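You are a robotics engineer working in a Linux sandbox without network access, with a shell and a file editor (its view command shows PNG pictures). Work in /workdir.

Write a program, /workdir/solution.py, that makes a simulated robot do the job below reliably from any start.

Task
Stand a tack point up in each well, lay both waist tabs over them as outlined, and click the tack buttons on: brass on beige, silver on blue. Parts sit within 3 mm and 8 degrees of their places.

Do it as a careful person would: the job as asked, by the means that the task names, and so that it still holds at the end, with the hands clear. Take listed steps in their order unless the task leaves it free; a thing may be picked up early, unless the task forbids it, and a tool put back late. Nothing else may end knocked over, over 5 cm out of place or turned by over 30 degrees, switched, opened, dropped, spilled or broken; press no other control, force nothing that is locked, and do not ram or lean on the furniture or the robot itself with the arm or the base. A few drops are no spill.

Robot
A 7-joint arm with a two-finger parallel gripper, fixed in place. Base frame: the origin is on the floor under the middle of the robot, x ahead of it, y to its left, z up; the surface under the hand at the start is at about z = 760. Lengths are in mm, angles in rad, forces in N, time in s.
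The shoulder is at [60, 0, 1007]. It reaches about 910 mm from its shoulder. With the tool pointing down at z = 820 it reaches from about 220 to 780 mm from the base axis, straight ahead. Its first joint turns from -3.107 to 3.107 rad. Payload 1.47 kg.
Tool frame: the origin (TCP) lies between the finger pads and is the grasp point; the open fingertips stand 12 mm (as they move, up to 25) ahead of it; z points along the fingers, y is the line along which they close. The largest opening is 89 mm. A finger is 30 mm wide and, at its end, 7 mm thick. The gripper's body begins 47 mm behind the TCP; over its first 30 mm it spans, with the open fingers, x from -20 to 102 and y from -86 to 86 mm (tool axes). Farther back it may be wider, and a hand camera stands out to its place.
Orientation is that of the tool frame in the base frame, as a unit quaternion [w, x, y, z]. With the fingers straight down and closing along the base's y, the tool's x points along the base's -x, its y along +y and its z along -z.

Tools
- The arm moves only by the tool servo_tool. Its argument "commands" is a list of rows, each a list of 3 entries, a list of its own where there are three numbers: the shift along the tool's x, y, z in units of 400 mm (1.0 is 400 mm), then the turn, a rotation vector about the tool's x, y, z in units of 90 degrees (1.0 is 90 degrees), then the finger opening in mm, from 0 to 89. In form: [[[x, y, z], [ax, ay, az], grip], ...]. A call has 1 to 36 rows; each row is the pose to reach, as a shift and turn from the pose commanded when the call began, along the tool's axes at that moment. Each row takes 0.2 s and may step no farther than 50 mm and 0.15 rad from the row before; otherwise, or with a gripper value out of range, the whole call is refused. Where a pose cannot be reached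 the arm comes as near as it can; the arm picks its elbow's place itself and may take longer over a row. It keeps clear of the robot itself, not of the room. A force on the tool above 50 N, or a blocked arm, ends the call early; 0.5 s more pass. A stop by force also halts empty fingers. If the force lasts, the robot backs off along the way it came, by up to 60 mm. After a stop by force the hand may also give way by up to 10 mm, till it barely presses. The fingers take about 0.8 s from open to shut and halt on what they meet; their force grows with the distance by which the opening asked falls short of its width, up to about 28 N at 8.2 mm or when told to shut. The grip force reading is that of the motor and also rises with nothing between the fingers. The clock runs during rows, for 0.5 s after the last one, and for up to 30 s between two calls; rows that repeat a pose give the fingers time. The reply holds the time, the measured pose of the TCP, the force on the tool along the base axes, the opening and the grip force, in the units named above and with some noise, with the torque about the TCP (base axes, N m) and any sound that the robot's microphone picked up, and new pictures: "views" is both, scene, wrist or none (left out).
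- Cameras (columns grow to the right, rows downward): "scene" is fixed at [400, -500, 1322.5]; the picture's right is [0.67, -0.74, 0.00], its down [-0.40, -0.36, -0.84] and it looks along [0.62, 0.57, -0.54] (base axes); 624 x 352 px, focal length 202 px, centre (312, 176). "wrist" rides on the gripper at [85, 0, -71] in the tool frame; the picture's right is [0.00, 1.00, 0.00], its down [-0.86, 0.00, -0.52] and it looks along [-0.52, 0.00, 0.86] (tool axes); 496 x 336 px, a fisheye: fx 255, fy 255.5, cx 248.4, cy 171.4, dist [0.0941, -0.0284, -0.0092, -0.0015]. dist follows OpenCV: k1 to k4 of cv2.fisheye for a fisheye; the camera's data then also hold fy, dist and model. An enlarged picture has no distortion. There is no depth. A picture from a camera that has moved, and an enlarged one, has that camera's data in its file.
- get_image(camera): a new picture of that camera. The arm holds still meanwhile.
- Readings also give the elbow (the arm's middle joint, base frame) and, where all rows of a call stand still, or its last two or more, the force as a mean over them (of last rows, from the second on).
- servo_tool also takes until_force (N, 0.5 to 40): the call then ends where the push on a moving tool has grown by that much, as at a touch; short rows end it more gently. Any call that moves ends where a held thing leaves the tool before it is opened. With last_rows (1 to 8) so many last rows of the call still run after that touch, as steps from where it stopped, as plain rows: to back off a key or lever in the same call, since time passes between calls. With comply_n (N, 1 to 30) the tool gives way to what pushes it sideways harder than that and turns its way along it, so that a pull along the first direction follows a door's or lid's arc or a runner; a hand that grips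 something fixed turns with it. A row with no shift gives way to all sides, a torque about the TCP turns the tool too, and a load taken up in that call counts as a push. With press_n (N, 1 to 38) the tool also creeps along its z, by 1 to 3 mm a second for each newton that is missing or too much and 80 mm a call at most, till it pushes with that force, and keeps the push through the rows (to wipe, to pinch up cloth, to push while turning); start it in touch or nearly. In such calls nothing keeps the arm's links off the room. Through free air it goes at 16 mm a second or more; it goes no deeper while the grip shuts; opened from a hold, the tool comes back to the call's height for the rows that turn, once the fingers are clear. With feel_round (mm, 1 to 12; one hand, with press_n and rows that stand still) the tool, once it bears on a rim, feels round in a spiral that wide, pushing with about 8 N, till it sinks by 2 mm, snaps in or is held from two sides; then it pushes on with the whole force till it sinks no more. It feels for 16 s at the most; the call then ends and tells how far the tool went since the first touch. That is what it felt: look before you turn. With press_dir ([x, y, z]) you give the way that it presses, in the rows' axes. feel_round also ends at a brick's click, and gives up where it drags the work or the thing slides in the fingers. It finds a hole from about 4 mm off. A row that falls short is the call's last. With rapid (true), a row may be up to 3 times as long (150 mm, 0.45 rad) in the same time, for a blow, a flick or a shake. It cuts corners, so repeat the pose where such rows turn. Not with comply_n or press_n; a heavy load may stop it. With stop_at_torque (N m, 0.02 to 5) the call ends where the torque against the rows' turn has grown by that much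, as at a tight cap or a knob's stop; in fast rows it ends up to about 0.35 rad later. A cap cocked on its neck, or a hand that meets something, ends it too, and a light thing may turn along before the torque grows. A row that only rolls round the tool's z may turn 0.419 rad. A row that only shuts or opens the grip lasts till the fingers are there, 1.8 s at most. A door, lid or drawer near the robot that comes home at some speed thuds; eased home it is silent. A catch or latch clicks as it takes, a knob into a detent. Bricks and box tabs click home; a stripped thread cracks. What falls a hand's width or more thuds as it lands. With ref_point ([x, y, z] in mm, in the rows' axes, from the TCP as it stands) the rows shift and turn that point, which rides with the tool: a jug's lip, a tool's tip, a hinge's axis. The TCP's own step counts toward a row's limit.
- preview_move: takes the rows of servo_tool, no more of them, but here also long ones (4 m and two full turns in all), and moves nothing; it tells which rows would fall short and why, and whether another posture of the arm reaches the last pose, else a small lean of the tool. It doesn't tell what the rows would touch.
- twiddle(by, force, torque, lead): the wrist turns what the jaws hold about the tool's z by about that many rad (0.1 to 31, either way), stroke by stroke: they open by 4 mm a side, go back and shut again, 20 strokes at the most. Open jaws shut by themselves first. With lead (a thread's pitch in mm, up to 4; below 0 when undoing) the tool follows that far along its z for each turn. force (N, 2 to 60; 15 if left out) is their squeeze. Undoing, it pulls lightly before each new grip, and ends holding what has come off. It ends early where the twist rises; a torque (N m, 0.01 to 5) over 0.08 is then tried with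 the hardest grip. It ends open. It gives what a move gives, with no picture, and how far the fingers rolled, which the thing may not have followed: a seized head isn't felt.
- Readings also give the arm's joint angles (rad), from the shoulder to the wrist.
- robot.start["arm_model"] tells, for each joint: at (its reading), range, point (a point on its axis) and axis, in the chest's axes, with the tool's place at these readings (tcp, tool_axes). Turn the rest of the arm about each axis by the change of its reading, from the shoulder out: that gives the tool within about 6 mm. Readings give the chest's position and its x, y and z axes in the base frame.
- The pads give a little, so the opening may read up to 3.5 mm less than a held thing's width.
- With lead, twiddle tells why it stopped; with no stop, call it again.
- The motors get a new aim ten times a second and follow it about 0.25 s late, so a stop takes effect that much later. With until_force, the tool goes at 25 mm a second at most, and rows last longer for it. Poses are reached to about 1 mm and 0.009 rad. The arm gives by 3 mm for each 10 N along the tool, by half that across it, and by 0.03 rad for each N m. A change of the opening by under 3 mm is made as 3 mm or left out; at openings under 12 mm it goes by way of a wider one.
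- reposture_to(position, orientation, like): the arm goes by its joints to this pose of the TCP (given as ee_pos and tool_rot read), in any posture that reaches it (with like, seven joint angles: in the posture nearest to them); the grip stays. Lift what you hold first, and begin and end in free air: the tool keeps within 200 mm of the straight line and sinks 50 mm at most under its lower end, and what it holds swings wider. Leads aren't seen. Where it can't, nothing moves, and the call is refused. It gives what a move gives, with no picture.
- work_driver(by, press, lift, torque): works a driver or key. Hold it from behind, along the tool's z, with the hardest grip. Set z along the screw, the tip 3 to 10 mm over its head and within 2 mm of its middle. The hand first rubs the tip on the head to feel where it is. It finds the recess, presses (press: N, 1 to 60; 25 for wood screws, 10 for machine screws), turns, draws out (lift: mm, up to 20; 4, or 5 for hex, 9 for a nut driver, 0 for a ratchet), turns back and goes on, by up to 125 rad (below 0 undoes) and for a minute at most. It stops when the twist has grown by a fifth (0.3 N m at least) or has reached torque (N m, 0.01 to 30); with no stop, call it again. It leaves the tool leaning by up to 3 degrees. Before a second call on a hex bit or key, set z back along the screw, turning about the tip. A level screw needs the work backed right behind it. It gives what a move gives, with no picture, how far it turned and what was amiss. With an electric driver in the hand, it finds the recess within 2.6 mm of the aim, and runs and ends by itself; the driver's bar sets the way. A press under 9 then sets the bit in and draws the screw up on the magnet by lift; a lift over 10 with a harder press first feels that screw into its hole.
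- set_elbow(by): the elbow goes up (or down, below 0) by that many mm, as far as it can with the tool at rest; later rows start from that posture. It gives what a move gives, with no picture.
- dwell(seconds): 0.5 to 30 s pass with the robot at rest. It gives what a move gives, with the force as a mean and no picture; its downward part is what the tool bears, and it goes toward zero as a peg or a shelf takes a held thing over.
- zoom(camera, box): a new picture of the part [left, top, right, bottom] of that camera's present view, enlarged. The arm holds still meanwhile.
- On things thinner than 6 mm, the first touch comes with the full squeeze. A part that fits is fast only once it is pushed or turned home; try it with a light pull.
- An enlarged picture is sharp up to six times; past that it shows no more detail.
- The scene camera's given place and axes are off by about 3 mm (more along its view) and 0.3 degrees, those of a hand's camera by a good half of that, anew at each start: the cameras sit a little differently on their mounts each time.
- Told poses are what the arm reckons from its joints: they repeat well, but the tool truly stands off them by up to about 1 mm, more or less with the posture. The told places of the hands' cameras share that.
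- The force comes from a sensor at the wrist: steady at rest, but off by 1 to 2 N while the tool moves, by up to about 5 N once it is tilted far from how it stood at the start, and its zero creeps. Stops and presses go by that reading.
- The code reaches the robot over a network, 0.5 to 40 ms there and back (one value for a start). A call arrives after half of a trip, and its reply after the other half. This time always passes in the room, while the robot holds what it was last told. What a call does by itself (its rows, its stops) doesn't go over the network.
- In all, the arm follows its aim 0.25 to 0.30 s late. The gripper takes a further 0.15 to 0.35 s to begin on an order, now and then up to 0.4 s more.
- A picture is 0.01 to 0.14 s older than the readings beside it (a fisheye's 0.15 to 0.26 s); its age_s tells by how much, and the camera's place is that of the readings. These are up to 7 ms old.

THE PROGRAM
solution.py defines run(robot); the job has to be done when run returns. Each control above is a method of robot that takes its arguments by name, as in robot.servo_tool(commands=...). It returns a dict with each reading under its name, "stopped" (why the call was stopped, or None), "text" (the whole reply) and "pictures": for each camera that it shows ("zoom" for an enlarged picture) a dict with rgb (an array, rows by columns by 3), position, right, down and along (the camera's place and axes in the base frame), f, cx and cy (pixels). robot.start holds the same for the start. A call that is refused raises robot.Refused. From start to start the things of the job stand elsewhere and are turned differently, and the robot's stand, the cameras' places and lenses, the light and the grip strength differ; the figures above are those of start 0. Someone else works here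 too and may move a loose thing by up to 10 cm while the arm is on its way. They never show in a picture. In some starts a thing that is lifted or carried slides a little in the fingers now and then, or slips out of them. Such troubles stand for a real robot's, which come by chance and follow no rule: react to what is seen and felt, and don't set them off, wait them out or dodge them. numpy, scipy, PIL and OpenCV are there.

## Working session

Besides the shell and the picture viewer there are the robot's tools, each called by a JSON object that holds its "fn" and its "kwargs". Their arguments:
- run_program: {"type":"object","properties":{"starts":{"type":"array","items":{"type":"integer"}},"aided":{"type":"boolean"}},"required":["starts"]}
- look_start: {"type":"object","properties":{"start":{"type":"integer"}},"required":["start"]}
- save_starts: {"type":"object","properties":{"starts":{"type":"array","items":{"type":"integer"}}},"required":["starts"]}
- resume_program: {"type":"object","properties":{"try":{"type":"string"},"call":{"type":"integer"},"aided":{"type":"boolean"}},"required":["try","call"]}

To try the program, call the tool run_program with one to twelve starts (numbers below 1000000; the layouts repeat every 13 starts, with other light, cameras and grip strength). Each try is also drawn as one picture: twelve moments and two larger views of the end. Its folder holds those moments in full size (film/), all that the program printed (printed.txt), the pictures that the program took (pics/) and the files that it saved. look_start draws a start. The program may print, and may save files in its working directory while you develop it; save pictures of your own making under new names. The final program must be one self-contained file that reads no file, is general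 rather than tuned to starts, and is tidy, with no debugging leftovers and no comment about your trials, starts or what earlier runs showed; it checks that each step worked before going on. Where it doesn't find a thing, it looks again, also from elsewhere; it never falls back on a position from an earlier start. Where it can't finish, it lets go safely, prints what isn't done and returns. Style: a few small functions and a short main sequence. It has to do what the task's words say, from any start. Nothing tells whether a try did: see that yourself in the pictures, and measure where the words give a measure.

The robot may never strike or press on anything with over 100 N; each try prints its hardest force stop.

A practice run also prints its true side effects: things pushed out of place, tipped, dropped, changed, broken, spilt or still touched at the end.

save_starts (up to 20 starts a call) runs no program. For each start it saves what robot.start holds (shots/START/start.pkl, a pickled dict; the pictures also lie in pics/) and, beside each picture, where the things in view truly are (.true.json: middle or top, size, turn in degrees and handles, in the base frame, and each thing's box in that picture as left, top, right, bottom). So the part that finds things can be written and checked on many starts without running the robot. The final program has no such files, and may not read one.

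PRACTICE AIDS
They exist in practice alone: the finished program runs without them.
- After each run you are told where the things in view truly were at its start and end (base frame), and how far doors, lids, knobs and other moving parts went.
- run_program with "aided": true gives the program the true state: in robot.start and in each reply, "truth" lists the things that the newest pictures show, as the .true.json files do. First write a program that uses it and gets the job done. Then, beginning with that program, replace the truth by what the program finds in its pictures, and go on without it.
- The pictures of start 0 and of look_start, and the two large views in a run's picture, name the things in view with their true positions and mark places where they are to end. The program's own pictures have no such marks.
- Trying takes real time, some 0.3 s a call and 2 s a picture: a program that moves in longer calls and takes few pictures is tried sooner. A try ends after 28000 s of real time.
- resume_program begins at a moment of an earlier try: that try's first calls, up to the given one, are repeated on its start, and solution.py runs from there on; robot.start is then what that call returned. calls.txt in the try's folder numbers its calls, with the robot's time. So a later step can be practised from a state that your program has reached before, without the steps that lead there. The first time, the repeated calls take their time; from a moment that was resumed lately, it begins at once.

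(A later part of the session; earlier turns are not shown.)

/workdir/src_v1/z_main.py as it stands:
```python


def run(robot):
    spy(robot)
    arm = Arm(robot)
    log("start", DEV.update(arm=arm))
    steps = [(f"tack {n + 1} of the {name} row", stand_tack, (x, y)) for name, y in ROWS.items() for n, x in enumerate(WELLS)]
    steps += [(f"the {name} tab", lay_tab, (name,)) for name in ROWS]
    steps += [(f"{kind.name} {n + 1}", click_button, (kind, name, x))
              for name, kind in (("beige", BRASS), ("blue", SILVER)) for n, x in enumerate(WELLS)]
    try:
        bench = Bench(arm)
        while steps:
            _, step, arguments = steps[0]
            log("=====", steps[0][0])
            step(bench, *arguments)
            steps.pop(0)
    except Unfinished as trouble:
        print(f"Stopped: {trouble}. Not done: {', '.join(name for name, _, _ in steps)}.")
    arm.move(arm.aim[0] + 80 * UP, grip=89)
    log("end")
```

```bash
cd /workdir && cat src/k_steps.py src/z_main.py xcommon.py
```

```text
# ---------------------------------------------------------------- tacks

def over_jig(bench, x, y, yaws=(np.pi / 2, -np.pi / 2)):
    """Brings the hand over a place on the jig, and makes sure that the jig is still there."""
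    for _ in range(4):
        point = bench.at(x, y)
        R = min((attitude(bench.jig[3] + yaw) for yaw in yaws), key=lambda R: abs(roll(point, R)))
        if bench.arm.travel(carried(point, R), R) and jig_stayed(bench):
            return
    raise Unfinished("the hand could not be brought over the jig")


def upright_near(arm, model, point, radius, least):
    """The middle of an upright part within that radius of the point and on its level, or None."""
    score, pose = refind(arm, model, np.r_[point, 0, 0], radius + 2)
    log("upright", model.height, model.front, score, pose[:3] - point, truth(point), keep(model.height, model.front, point))
    return pose[:3] if score > least and np.linalg.norm(pose[:3] - point) < radius else None


def seen_in_hand(bench, model, least):
    """The held part's middle in the tool's axes, or None unless it shows upright. It may have slid down the pads."""
    arm, middle = bench.arm, bench.hold.middle
    seen = upright_near(arm, model, arm.p + arm.R @ middle, 5, least)
    if seen is None:
        return None
    eye, seen = (np.array([arm.seen["position"], seen]) - arm.p) @ arm.R
    log("in hand", middle, seen, eye + (seen - eye) * (middle[0] - eye[0]) / (seen[0] - eye[0]))
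    return eye + (seen - eye) * (middle[0] - eye[0]) / (seen[0] - eye[0])


def tack_seat(bench, x, y):
    return bench.at(x, y, TACK.height / 2 - WELL_DEPTH)


def tack_stands(bench, x, y):
    """Whether a close look shows a tack upright in this well."""
    middle = upright_near(bench.arm, TACK, tack_seat(bench, x, y), 1.8, 0.65)
    if middle is None:
        return False
    _, pose = search(TACK, [bench.arm.seen], middle, [a for a in leanings(TACK, 21) if np.linalg.norm(a) < 0.35], 2, 0.3)[0]
    log("lean", np.degrees(tilt_of(refine(TACK, pose, [bench.arm.seen], (0.7, 0.4, 0.4), free=[0, 1, 3, 4])[1])))
    return tilt_of(refine(TACK, pose, [bench.arm.seen], (0.7, 0.4, 0.4), free=[0, 1, 3, 4])[1]) < 0.19


def put_tack(bench, x, y):
    """Lets the held tack down into this well."""
    arm, middle = bench.arm, bench.hold.middle
    seen = seen_in_hand(bench, HELD_TACK, 0.6) if middle[0] > 8 else None
    if seen is not None:
        middle, bench.between_pads = seen, seen[1]
    p = tack_seat(bench, x, y) - arm.aim[1] @ [middle[0], bench.between_pads, middle[2]]
    return thread(arm, p, WELL_DEPTH, 0.9, 3) < WELL_DEPTH + 3


def stand_tack(bench, x, y, disturbed=False):
    """Sees to it that a tack stands in this well."""
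    for attempt in range(8):
        over_jig(bench, x, y)
        if tack_stands(bench, x, y):
            return
        seat = tack_seat(bench, x, y)
        part = examine(bench, seat) if attempt or disturbed else None
        if part and part.kind is COPPER and tilt_of(part.pose) < 0.12 and np.linalg.norm(part.pose[:3] - seat) < 1.6:
            return
        fetch(bench, COPPER, part)
        over_jig(bench, x, y)
        (let_go if holding(bench) and put_tack(bench, x, y) else put_back)(bench)
    raise Unfinished("a tack would not stand in its well")


# ---------------------------------------------------------------- tabs

def take_tab(bench, pose):
    """Takes the tab that lies at about this pose by its edges. Tells whether it is in the fingers."""
    arm, bench.hold = bench.arm, None
    flip = min((0, np.pi), key=lambda f: max(abs(roll(at[:3], attitude(at[3] + f))) for at in (pose, bench.jig)))

    def grasp(lift):
        axes = Flat.axes(pose)
        return pose[:3] + axes @ [-3.5, 0, fingertips(TAB_WIDTH) - TAB_HEIGHT - 1.5 + lift], axes @ attitude(flip)

    arm.move(grip=opening_for(TAB_WIDTH) + 2)
    if approach(bench, *grasp(45)):
        pic = arm.look(TAB.at(pose), 10)
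        score, pose = search(TAB, [pic], pose[:3], [pose[3:] + [yaw, 0, 0] for yaw in np.linspace(-0.04, 0.04, 5)], 7, 0.6)[0]
        _, pose = refine(TAB, pose, [pic], (1.5, 1, 0.6), free=[0, 1, 3])
        log("tab near", score, pose[:3], np.degrees(pose[3:]), truth(pose[:3] - 2 * UP))
        if score > 0.5:
            seize(bench, *grasp(0), TAB_WIDTH, pose[:3], Flat.axes(pose), TAB_WIDTH - 8.5)
    withdraw(bench)
    return holding(bench)


def refit_tab(arm, hold):
    """The hold on the tab as the camera sees it now."""
    axes = arm.R @ hold.axes
    pose = np.r_[arm.p + arm.R @ hold.middle, bearing(axes[:, 0]), np.cross(UP, axes[:, 2])[:2]]
    pic = arm.look(TAB.at(pose), 8)
    log("tab guess", keep(pose))
    quality, pose = refine(TAB, pose, [pic], (4, 3, 2, 1.5, 1, 0.6))
    seen = hold._replace(middle=(pose[:3] - arm.p) @ arm.R, axes=arm.R.T @ Flat.axes(pose))
    log("tab in hand", quality, hold.middle, seen.middle, np.degrees(Rotation.from_matrix(seen.axes @ hold.axes.T).as_rotvec()), truth(pose[:3] - 2 * UP, arm.R))
    return seen if quality > 0.4 else hold


def put_tab(bench, y):
    """Threads the held tab onto the tacks of this row, if they all stand. Tells whether it got down."""
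    arm = bench.arm
    over_jig(bench, 0, -y, [0 if bench.hold.axes[0, 0] < 0 else np.pi])
    tacks = [upright_near(arm, TACK, tack_seat(bench, x, y), 2.5, 0.57) for x in WELLS]
    if not holding(bench) or any(tack is None for tack in tacks):
        return False
    hold = refit_tab(arm, bench.hold)
    offset = np.mean([tack - tack_seat(bench, x, y) for x, tack in zip(WELLS, tacks)], axis=0)
    R = Flat.axes(bench.jig) @ hold.axes.T
    p = bench.at(0, y, TAB_HEIGHT) + offset - R @ hold.middle
    return approach(bench, p + 35 * UP, R) and thread(arm, p, TACK.height - WELL_DEPTH, 1.5, 4) < 6


def point_through(bench, name, x, radius):
    """Where the tack in this well stands out of the tab, at the tab's top, or None."""
    arm, up = bench.arm, POINT.height / 2 * UP
    middle = upright_near(arm, POINT, bench.at(x, ROWS[name], TAB_HEIGHT) + up, radius, 0.5)
    log("colours", colour_at(arm.seen, bench.at(x, ROWS[name], TAB_HEIGHT), 10), middle is not None and colour_at(arm.seen, middle, 1.5))
    return middle - up if middle is not None and tab_shows(arm.seen, name, middle - up) else None


def lay_tab(bench, name):
    """Lays the tab over the tacks of its row, till all three show through it."""
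    home = None
    for _ in range(6):
        if not take_tab(bench, find_tab(bench, name)):
            continue
        home = home or bench.hold.origin
        bench.hold = bench.hold._replace(origin=home)
        if put_tab(bench, ROWS[name]):
            let_go(bench)
            if all(point_through(bench, name, x, 3) is not None for x in WELLS):
                return
        elif holding(bench):
            put_back(bench)
            for x in WELLS:
                stand_tack(bench, x, ROWS[name], disturbed=True)
    raise Unfinished(f"the {name} tab would not go over its tacks")


# ---------------------------------------------------------------- buttons

def button_seat(bench, name, x):
    """The middle of a button that is home."""
    return bench.at(x, ROWS[name], TAB_HEIGHT + BUTTON.height / 2)


def put_button(bench, name, x, least):
    """Lets the held button down onto the tack in this well, if it shows upright. Tells whether it got down."""
    arm, point = bench.arm, point_through(bench, name, x, 5)
    seat = button_seat(bench, name, x) if point is None else point + BUTTON.height / 2 * UP
    middle = seen_in_hand(bench, BUTTON, least)
    return middle is not None and thread(arm, seat - arm.aim[1] @ middle, POINT.height, 1.8, 6) < POINT.height / 2


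def press_home(bench, seat):
    """Presses on a button's cap with the shut fingers, harder and harder, till it clicks. Tells whether it is home."""
    arm, heard = bench.arm, bench.arm.clicks
    p = seat + (BUTTON.height / 2 + fingertips(0)) * UP
    arm.move(grip=0)
    if arm.move(p + 8 * UP, until_force=6) and abs(lower(arm, p, 3)) < 3:
        for force in (15, 22, 30, 38, 38):
            if arm.clicks == heard:
                arm.move(hold=12, press_n=force, comply_n=3)
                log("press", force, arm.reply["force"], arm.p - p, arm.clicks - heard, arm.reply["stopped"])
    home = arm.clicks > heard or -2.5 < arm.p[2] - p[2] < -0.2
    arm.move(arm.p + 10 * UP, step=4)
    withdraw(bench)
    return home


def click_button(bench, kind, name, x):
    """Sees to it that a button is clicked onto the tack in this well."""
    arm = bench.arm
    for attempt in range(9):
        over_jig(bench, x, ROWS[name])
        seat = button_seat(bench, name, x)
        middle = upright_near(arm, BUTTON, seat + UP / 2, 2.8, 0.6)
        part = examine(bench, seat) if middle is None and (attempt or (name, x) in bench.clicked) else None
        if part and np.linalg.norm(part.pose[:3] - seat) < 3:
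            middle = part.pose[:3]
            over_jig(bench, x, ROWS[name])
        if middle is None:
            bench.clicked.pop((name, x), None)
            fetch(bench, kind, part)
            over_jig(bench, x, ROWS[name])
            (let_go if holding(bench) and put_button(bench, name, x, 0.66 - 0.06 * attempt) else put_back)(bench)
        elif bench.clicked.get((name, x)) == arm.pops or press_home(bench, np.r_[middle[:2], seat[2]]):
            bench.clicked[name, x] = arm.pops
            return
    raise Unfinished(f"a {kind.name} would not click on")


def run(robot):
    spy(robot)
    bench = Bench(Arm(robot))
    log("start", DEV.update(arm=bench.arm))
    tacks = [(f"tack {n + 1} of the {name} row", stand_tack, (x, y)) for name, y in ROWS.items() for n, x in enumerate(WELLS)]
    tabs = [(f"the {name} tab", lay_tab, (name,)) for name in ROWS]
    buttons = [(f"{kind.name} {n + 1}", click_button, (kind, name, x))
               for name, kind in (("beige", BRASS), ("blue", SILVER)) for n, x in enumerate(WELLS)]
    steps = tacks + tabs + buttons + [(f"the last check of {label}", *rest) for label, *rest in buttons]
    try:
        bench.jig = calibrate(bench.arm)
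        while steps:
            _, step, arguments = steps[0]
            log("=====", steps[0][0])
            step(bench, *arguments)
            steps.pop(0)
    except (Unfinished, robot.Refused) as trouble:
        print(f"Stopped: {trouble}. Not done: {', '.join(label for label, _, _ in steps)}.")
        if bench.hold:
            put_back(bench)
    bench.arm.rise(CARRY + 100)
    log("end")

import pickle, time
np.set_printoptions(suppress=True, precision=2, linewidth=250)
DEV = dict(truth=[], calls=0, t=0, file=None, t0=time.time())
def spy(robot):
    DEV['file'] = open('log.txt', 'w'); DEV['model'] = robot.start.get('arm_model') or MODEL; DEV['q'] = robot.start.get('joint angles')
    for name in ('servo_tool', 'reposture_to', 'zoom', 'get_image', 'dwell'):
        def wrapf(f, name):
            def g(**kw):
                try:
                    r = f(**kw)
                except robot.Refused as e:
                    log('  REFUSED', name, str(e)[:150]); raise
                DEV['calls'] += 1
                if r.get('joint angles'):
                    if name == 'reposture_to' and DEV['q']: path_check(DEV['q'], r['joint angles'])
                    DEV['q'] = r['joint angles']
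                if r.get('truth'): DEV['truth'] = r['truth']
                DEV['t'] = r.get('t', DEV['t'])
                if r.get('stopped') and not (kw.get('until_force', 99) < 6.5 and len(kw['commands']) > 8): log('  stopped', name, str(r['stopped'])[:110], r.get('force'))
                for l in r['text'].splitlines():
                    if l.startswith('heard'): log('  ', l)
                return r
            return g
        setattr(robot, name, wrapf(getattr(robot, name), name))
def log(*a):
    def f(x):
        if isinstance(x, (float, np.floating)): return '%.2f' % x
        if isinstance(x, tuple): return '(' + ' '.join(f(y) for y in x) + ')'
        return str(x)
    if DEV['file']: print('%4d %4.0f' % (DEV['calls'], DEV['t']), *[f(x) for x in a], file=DEV['file'], flush=True)
def truth(P, R=np.eye(3)):
    T = [t for t in DEV['truth'] if 'tack' in t['name'] or 'tab' in t['name']]
    if not T: return ''
    t = min(T, key=lambda t: np.linalg.norm(np.array(t['centre']) - P)); d = np.array(t['centre']) - P
    return 'T:%s %s tilt %s%s' % (t['name'].split()[0], ((d + 0.0) @ R).round(1), t['tilt'], ' yaw %s' % t['yaw'] if 'tab' in t['name'] else '') if np.linalg.norm(d) < 25 else 'T:none'
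def keep(*data):
    import os
    DEV['kept'] = n = DEV.get('kept', 0) + 1
    pic = dict(DEV['arm'].seen); pic['rgb'] = cv2.imencode('.jpg', pic['rgb'], [cv2.IMWRITE_JPEG_QUALITY, 95, cv2.IMWRITE_JPEG_SAMPLING_FACTOR, cv2.IMWRITE_JPEG_SAMPLING_FACTOR_444])[1]
    with open('kept.pkl', 'ab') as f: pickle.dump(dict(n=n, call=DEV['calls'], pic=pic, data=data, p=DEV['arm'].p, R=DEV['arm'].R, truth=DEV['truth']), f)
    return '#%d' % n
def fk_points(q, pts):
    M = DEV['model']; T = np.eye(4)
    for a, c, ax, v in zip(M['at'], M['point'], M['axis'], q):
        Rj = turn(unit(np.array(ax, float)) * (v - a)); J = np.eye(4); J[:3, :3] = Rj; J[:3, 3] = c - Rj @ c; T = T @ J
    P = np.array(M['tcp']) + pts @ np.array(M['tool_axes'])
    return P @ T[:3, :3].T + T[:3, 3] + [0, 0, 1007]
def path_check(q0, q1):
    pts = np.vstack([hand_points(8)[::3], [[0, 0, 25], [120, 0, -71]]])
    z = [fk_points(np.array(q0) * (1 - s) + np.array(q1) * s, pts)[:, 2].min() for s in np.linspace(0, 1, 15)]
    if min(z) < 822: log('  LOWPATH', round(min(z)), round(z[0]), round(z[-1]), np.array(q0), np.array(q1))
MODEL = {'at': [0.58154, -0.10786, -0.01693, 2.06996, -0.00262, 1.17984, -2.5775], 'point': [[60.0, 0.0, 0.0], [60.0, 0.0, 0.0], [33.6, -17.3, 291.3], [77.7, 10.6, 296.9], [370.1, 195.9, 238.0], [370.1, 195.9, 238.0], [434.3, 236.6, 141.0]], 'axis': [[0.0, 0.0, 1.0], [-0.5493, 0.8356, 0.0], [-0.09, -0.0591, 0.9942], [-0.5351, 0.8448, 0.0018], [0.7806, 0.4953, -0.3813], [-0.536, 0.8442, -0.0006], [0.0002, -0.0006, -1.0]], 'tcp': [434.3, 236.5, -8.8], 'tool_axes': [[-1.0, -0.0016, -0.0002], [-0.0016, 1.0, -0.0006], [0.0002, -0.0006, -1.0]]}
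```

```bash
cd /workdir && cat t_sv2.py; echo -----; cat t_sv6.py; echo -----; cat t_sv7.py; echo ----; cat exp12.py; echo ----; cat vis.py; cat summ.sh; nproc; free -g
```

```text
from vis import *
def ds(s):
    d=pickle.load(open(f'runs/019_start{s}/survey2.pkl','rb')); T={}
    for l in d['log']:
        l['pic']['rgb']=cv2.imdecode(l['pic']['rgb'],1); T.setdefault(l['tile'],dict(P=l['P'],pics={}))['pics'][l['view']]=l['pic']
    return d,T
if __name__=='__main__':
    ims=[]
    for s in (27,28,29,31,32,33,35,37,38):
        d,T=ds(s); out=heading(bearing(d['jig'][:3]-SHOULDER)); al=np.cross(UP,out)
        parts=[t for t in d['things'] if 'tack' in t['name']]
        rel=np.array([[(np.array(t['centre'])-d['jig'][:3])@v for v in (out,al)] for t in parts])
        print(s,len(d['log']),len(parts),rel.min(0).round(),rel.max(0).round(),[ (t['name'][:3],t['tilt']) for t in parts if t['tilt']>3], T[0,75,70]['pics'][0]['rgb'].shape)
        for t in parts:
            if t['tilt']>3:
                P=np.array(t['centre']); k=min(T,key=lambda k:np.linalg.norm(T[k]['P']-P))
                ims+= [overlay(None,np.r_[P,0,0],p,half=22,size=110) for p in list(T[k]['pics'].values())[:3]]
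    while len(ims)%12: ims.append(ims[0]*0)
    cv2.imwrite('v/a.png',np.vstack([np.hstack(ims[i:i+12]) for i in range(0,len(ims),12)]))
-----
from t_sv2 import *
cv2.setNumThreads(1)
def sectors(model, pose, pic, step=0.5, n=8):
    size=int(15/step); field=edge_field(*plan(pic,pose[:3],size*step,step))
    st=stencil(model,pose,pic['position'],step,size)
    y,x=np.mgrid[-size:size+1,-size:size+1]; k=((np.arctan2(y,x)+np.pi)/(2*np.pi)*n).astype(int)%n
    out=[]
    for j in range(n):
        s=st*(k==j)[...,None]; s=s[1:-1,1:-1].astype(np.float32); w=np.linalg.norm(s,axis=2).sum()+1e-6
        m=cv2.matchTemplate(field,s,cv2.TM_CCORR)/w
        out.append((m[1,1],m.max()))
    return np.array(out)
res=pickle.load(open('v/sv_0_0.7_9.pkl','rb')); out={}
for s in eval(sys.argv[1]):
    found,things,jig,dt=res[s]; d,T=ds(s); new=[]; t0=time.time()
    for f in found:
        if f[0]<0.4: continue
        model=TACK if f[1] else BUTTON; pose=f[2]
        k=min(T,key=lambda k:np.abs(T[k]['P']-pose[:3])[:2].max()); k=min(T,key=lambda k:np.linalg.norm(T[k]['P']-pose[:3])); pic=T[k]['pics'][0]
        a=sectors(model,pose,pic); q,p2=refine(model,pose,[pic],(1,.6),free=[0,1,3,4]); b=sectors(model,p2,pic); s2=search(model,[pic],p2[:3],[p2[3:]],.25,.25)[0][0]
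        new.append((*f,a,b,q,s2))
    out[s]=(new,things,jig,time.time()-t0)
pickle.dump(out,open('v/sec%s.pkl'%sys.argv[2],'wb'))
-----
from vis import *
res={}; [res.update(pickle.load(open(f,'rb'))) for f in glob.glob('v/sec?.pkl')]
low=lambda v,n:np.sort(v)[:n].mean()
for name,fn in dict(raw=lambda f:f[0],low4=lambda f:low(f[4][:,0],4),low4max=lambda f:low(f[4][:,1],4),low3max=lambda f:low(f[4][:,1],3),mix=lambda f:(f[0]+low(f[4][:,1],3))/2,ref=lambda f:f[7],reflow=lambda f:low(f[5][:,1],4),refmix=lambda f:(f[7]+low(f[5][:,1],3))/2).items():
  line=f'{name:8s}'
  for s,(found,things,jig,dt) in res.items():
    for kind in (COPPER,SILVER):
        parts=[t for t in things if kind.name.split()[0].replace('tack','copper') in t['name'] and 'tack' in t['name'] and t['tilt']>3]
        if not parts: continue
        allp=[np.array(t['centre']) for t in things if 'tack' in t['name']]
        c=[(fn(f)-min(.2*np.linalg.norm(f[3][0]-kind.colour),.12),f[2][:3]) for f in found if f[1]==(kind is COPPER)]
        tr=sorted(max([p for p,P in c if np.linalg.norm((P-t['centre'])[:2])<7]+[0]) for t in parts)
        wells=[jig[:3]+turn(jig[3]*UP)@[x,y,0] for x,y in product(WELLS,ROWS.values())]
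        fp=sorted([p for p,P in c if not any_within(allp,P,12) and not any_within(wells,P,9)],reverse=True)
        line+=f'|{s}{kind.name[0]} {tr[0]:.2f} {fp[5]:.2f} r{sum(f>tr[0] for f in fp):<3d}'
  print(line)
print([(len(r[0]),round(r[3])) for r in res.values()])
----
def run(robot):
    spy(robot)
    if robot.start['t'] > 1:
        r = robot.dwell(seconds=0.5); r['pictures'] = robot.get_image(camera='wrist')['pictures']
        robot.start = r; arm = Arm(robot); arm.grip = 0.0
        print(arm.p, arm.R.round(2).tolist(), r['joint angles'])
        arm.move(arm.p + [0, 0, 0.5], levelled(arm.R)); print(arm.reply['text'][:600]); print(arm.p, arm.reply['joint angles'])
        arm.rise(1010); print(arm.reply['text'][:600]); print(arm.p, arm.reply['joint angles'])
        return
    bench = Bench(Arm(robot)); arm = bench.arm; DEV.update(arm=arm)
    bench.jig = calibrate(arm)
    outward = heading(bearing(bench.jig[:3] - SHOULDER)); along = np.cross(UP, outward)
    middle = np.r_[bench.jig[:2], TABLE + 7]; out = []; things = {}
    arm.face(middle, 480)
    for j in (0, -1, 1):
        centre = middle + 280 * j * along
        slant = 0.5 if np.linalg.norm((centre - SHOULDER)[:2]) > 580 else -0.5
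        for v, (pitch, tip) in enumerate(((0, 0), (slant, 0), (0, 0.45 * (j or 1)))):
            if arm.face(centre, 480, STRAIGHT_DOWN + pitch, tip=-tip):
                for a, b in product((-225, -75, 75, 225), (-70, 70)):
                    P = centre + a * outward + b * along
                    try: pic = dict(arm.look(P, 100))
                    except Exception as e: print('x', e); continue
                    pic['rgb'] = cv2.imencode('.jpg', pic['rgb'], [cv2.IMWRITE_JPEG_QUALITY, 96, cv2.IMWRITE_JPEG_SAMPLING_FACTOR, cv2.IMWRITE_JPEG_SAMPLING_FACTOR_444])[1]
                    out.append(dict(tile=(j, a, b), view=v, P=P, pic=pic))
                    for t in DEV['truth']: things[t['name'], tuple(t['centre'])] = t
    pickle.dump(dict(jig=bench.jig, log=out, things=list(things.values())), open('survey2.pkl', 'wb'))
----
import glob as _g
log=lambda *a: None
truth=lambda *a: ""
for _f in sorted(_g.glob('/workdir/src/[a-y]_*.py')): exec(compile(open(_f).read(),_f,'exec'))
import pickle, json, glob, time, sys
from dev import dataset, load, save, rect
from mont import mont
np.set_printoptions(suppress=True,precision=2,linewidth=170)
def overlay(model,pose,pic,half=16,size=240,col=(0,255,0)):
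    P=pose[:3]; u,v=project(pic,P); k=half*pic['f']/((P-pic['position'])@pic['along']); s=k/(size/2)
    im=cv2.warpAffine(pic['rgb'],np.array([[s,0,u-k],[0,s,v-k]]),(size,size),flags=cv2.INTER_CUBIC|cv2.WARP_INVERSE_MAP)[:,:,::-1].copy()
    if model is not None:
        p,t,seen=model(pose,pic['position'])
        for q in (project(pic,p[seen])-[u-k,v-k])/s:
            x,y=int(round(q[0])),int(round(q[1]))
            if 0<=x<size and 0<=y<size: im[y,x]=col
    return im
keep=lambda *a: ''
def kept(run):
    out={}
    with open(glob.glob(f'/workdir/runs/{run}*/kept.pkl')[0] if '_' not in run else f'/workdir/runs/{run}/kept.pkl','rb') as f:
        while True:
            try: k=pickle.load(f)
            except EOFError: return out
            k['pic']['rgb']=cv2.imdecode(k['pic']['rgb'],1); out[k['n']]=k
#!/bin/sh
# summ.sh run : unusual events only
for d in runs/$1*; do echo "== $d  $(tail -1 $d/log.txt)"; grep -E "REFUSED|LOWPATH|heard: (pop|thud|crack)|put back|anew|picked False|left the tool|set down|survey" $d/log.txt | sed 's/  */ /g; s/\[ /[/g' | awk '{k=$3; if(k=="heard:")k=$4; if(k=="stopped")k="slip"; s[k]=s[k]" "$1} END{for(k in s) print "  ",k":",s[k]}'; done
2
               total        used        free      shared  buff/cache   available
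Mem:               3           0           3           0           0           3
Swap:              0           0           0
```

View /workdir/start0/pics/000_scene.png

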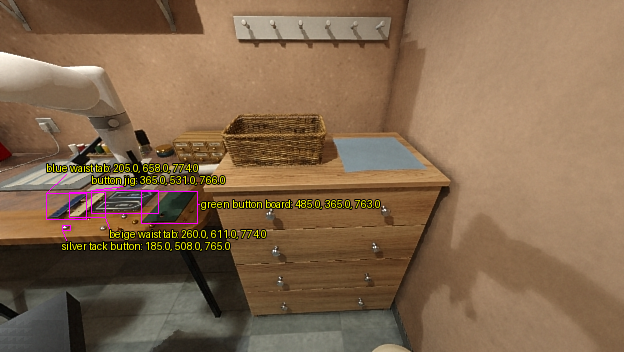

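```bash
cd /workdir && grep -h LOWPATH runs/017*/log.txt | sed 's/  */ /g' | awk '{print $4,$5,$6}' | sort -n | head -30 | tr '\n' ';'; echo; grep -h LOWPATH runs/017*/log.txt | wc -l; grep -h REFUSED runs/017*/log.txt | cut -c1-200 | head -8; for d in runs/017*; do tail -1 $d/log.txt; done; cat show.sh
```

```text
790 863 873;802 875 843;805 873 846;807 875 842;812 812 830;813 813 831;815 815 830;817 817 829;817 822 830;818 835 832;819 819 829;820 820 830;821 821 829;821 821 830;821 829 830;822 829 829;822 866 822;822 873 830;
18
   1    1   REFUSED reposture_to it found no way there; nothing moved
   1    1   REFUSED reposture_to it found no way there; nothing moved
 323  519   REFUSED reposture_to it found no way there; nothing moved
 324  520   REFUSED reposture_to it found no way there; nothing moved
 324  520   REFUSED reposture_to it found no way there; nothing moved
 324  520   REFUSED reposture_to it found no way there; nothing moved
 712 1145   REFUSED reposture_to it found no way there; nothing moved
 713 1146   REFUSED reposture_to it found no way there; nothing moved
 885 1369 end
1072 1685 end
1625 2804 end
 913 1478 end
#!/bin/sh
# show.sh run from to
awk -v a=$2 -v b=$3 '$1>=a && $1<=b' runs/$1/log.txt | grep -v "jigpic\|tab guess\|  lag\|colours" | sed 's/stopped in row [0-9]*: the force on the tool changed.*/TOUCH/; s/; the commanded pose is now the measured one//; s/  */ /g; s/\[ /[/g' | cut -c1-150
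```

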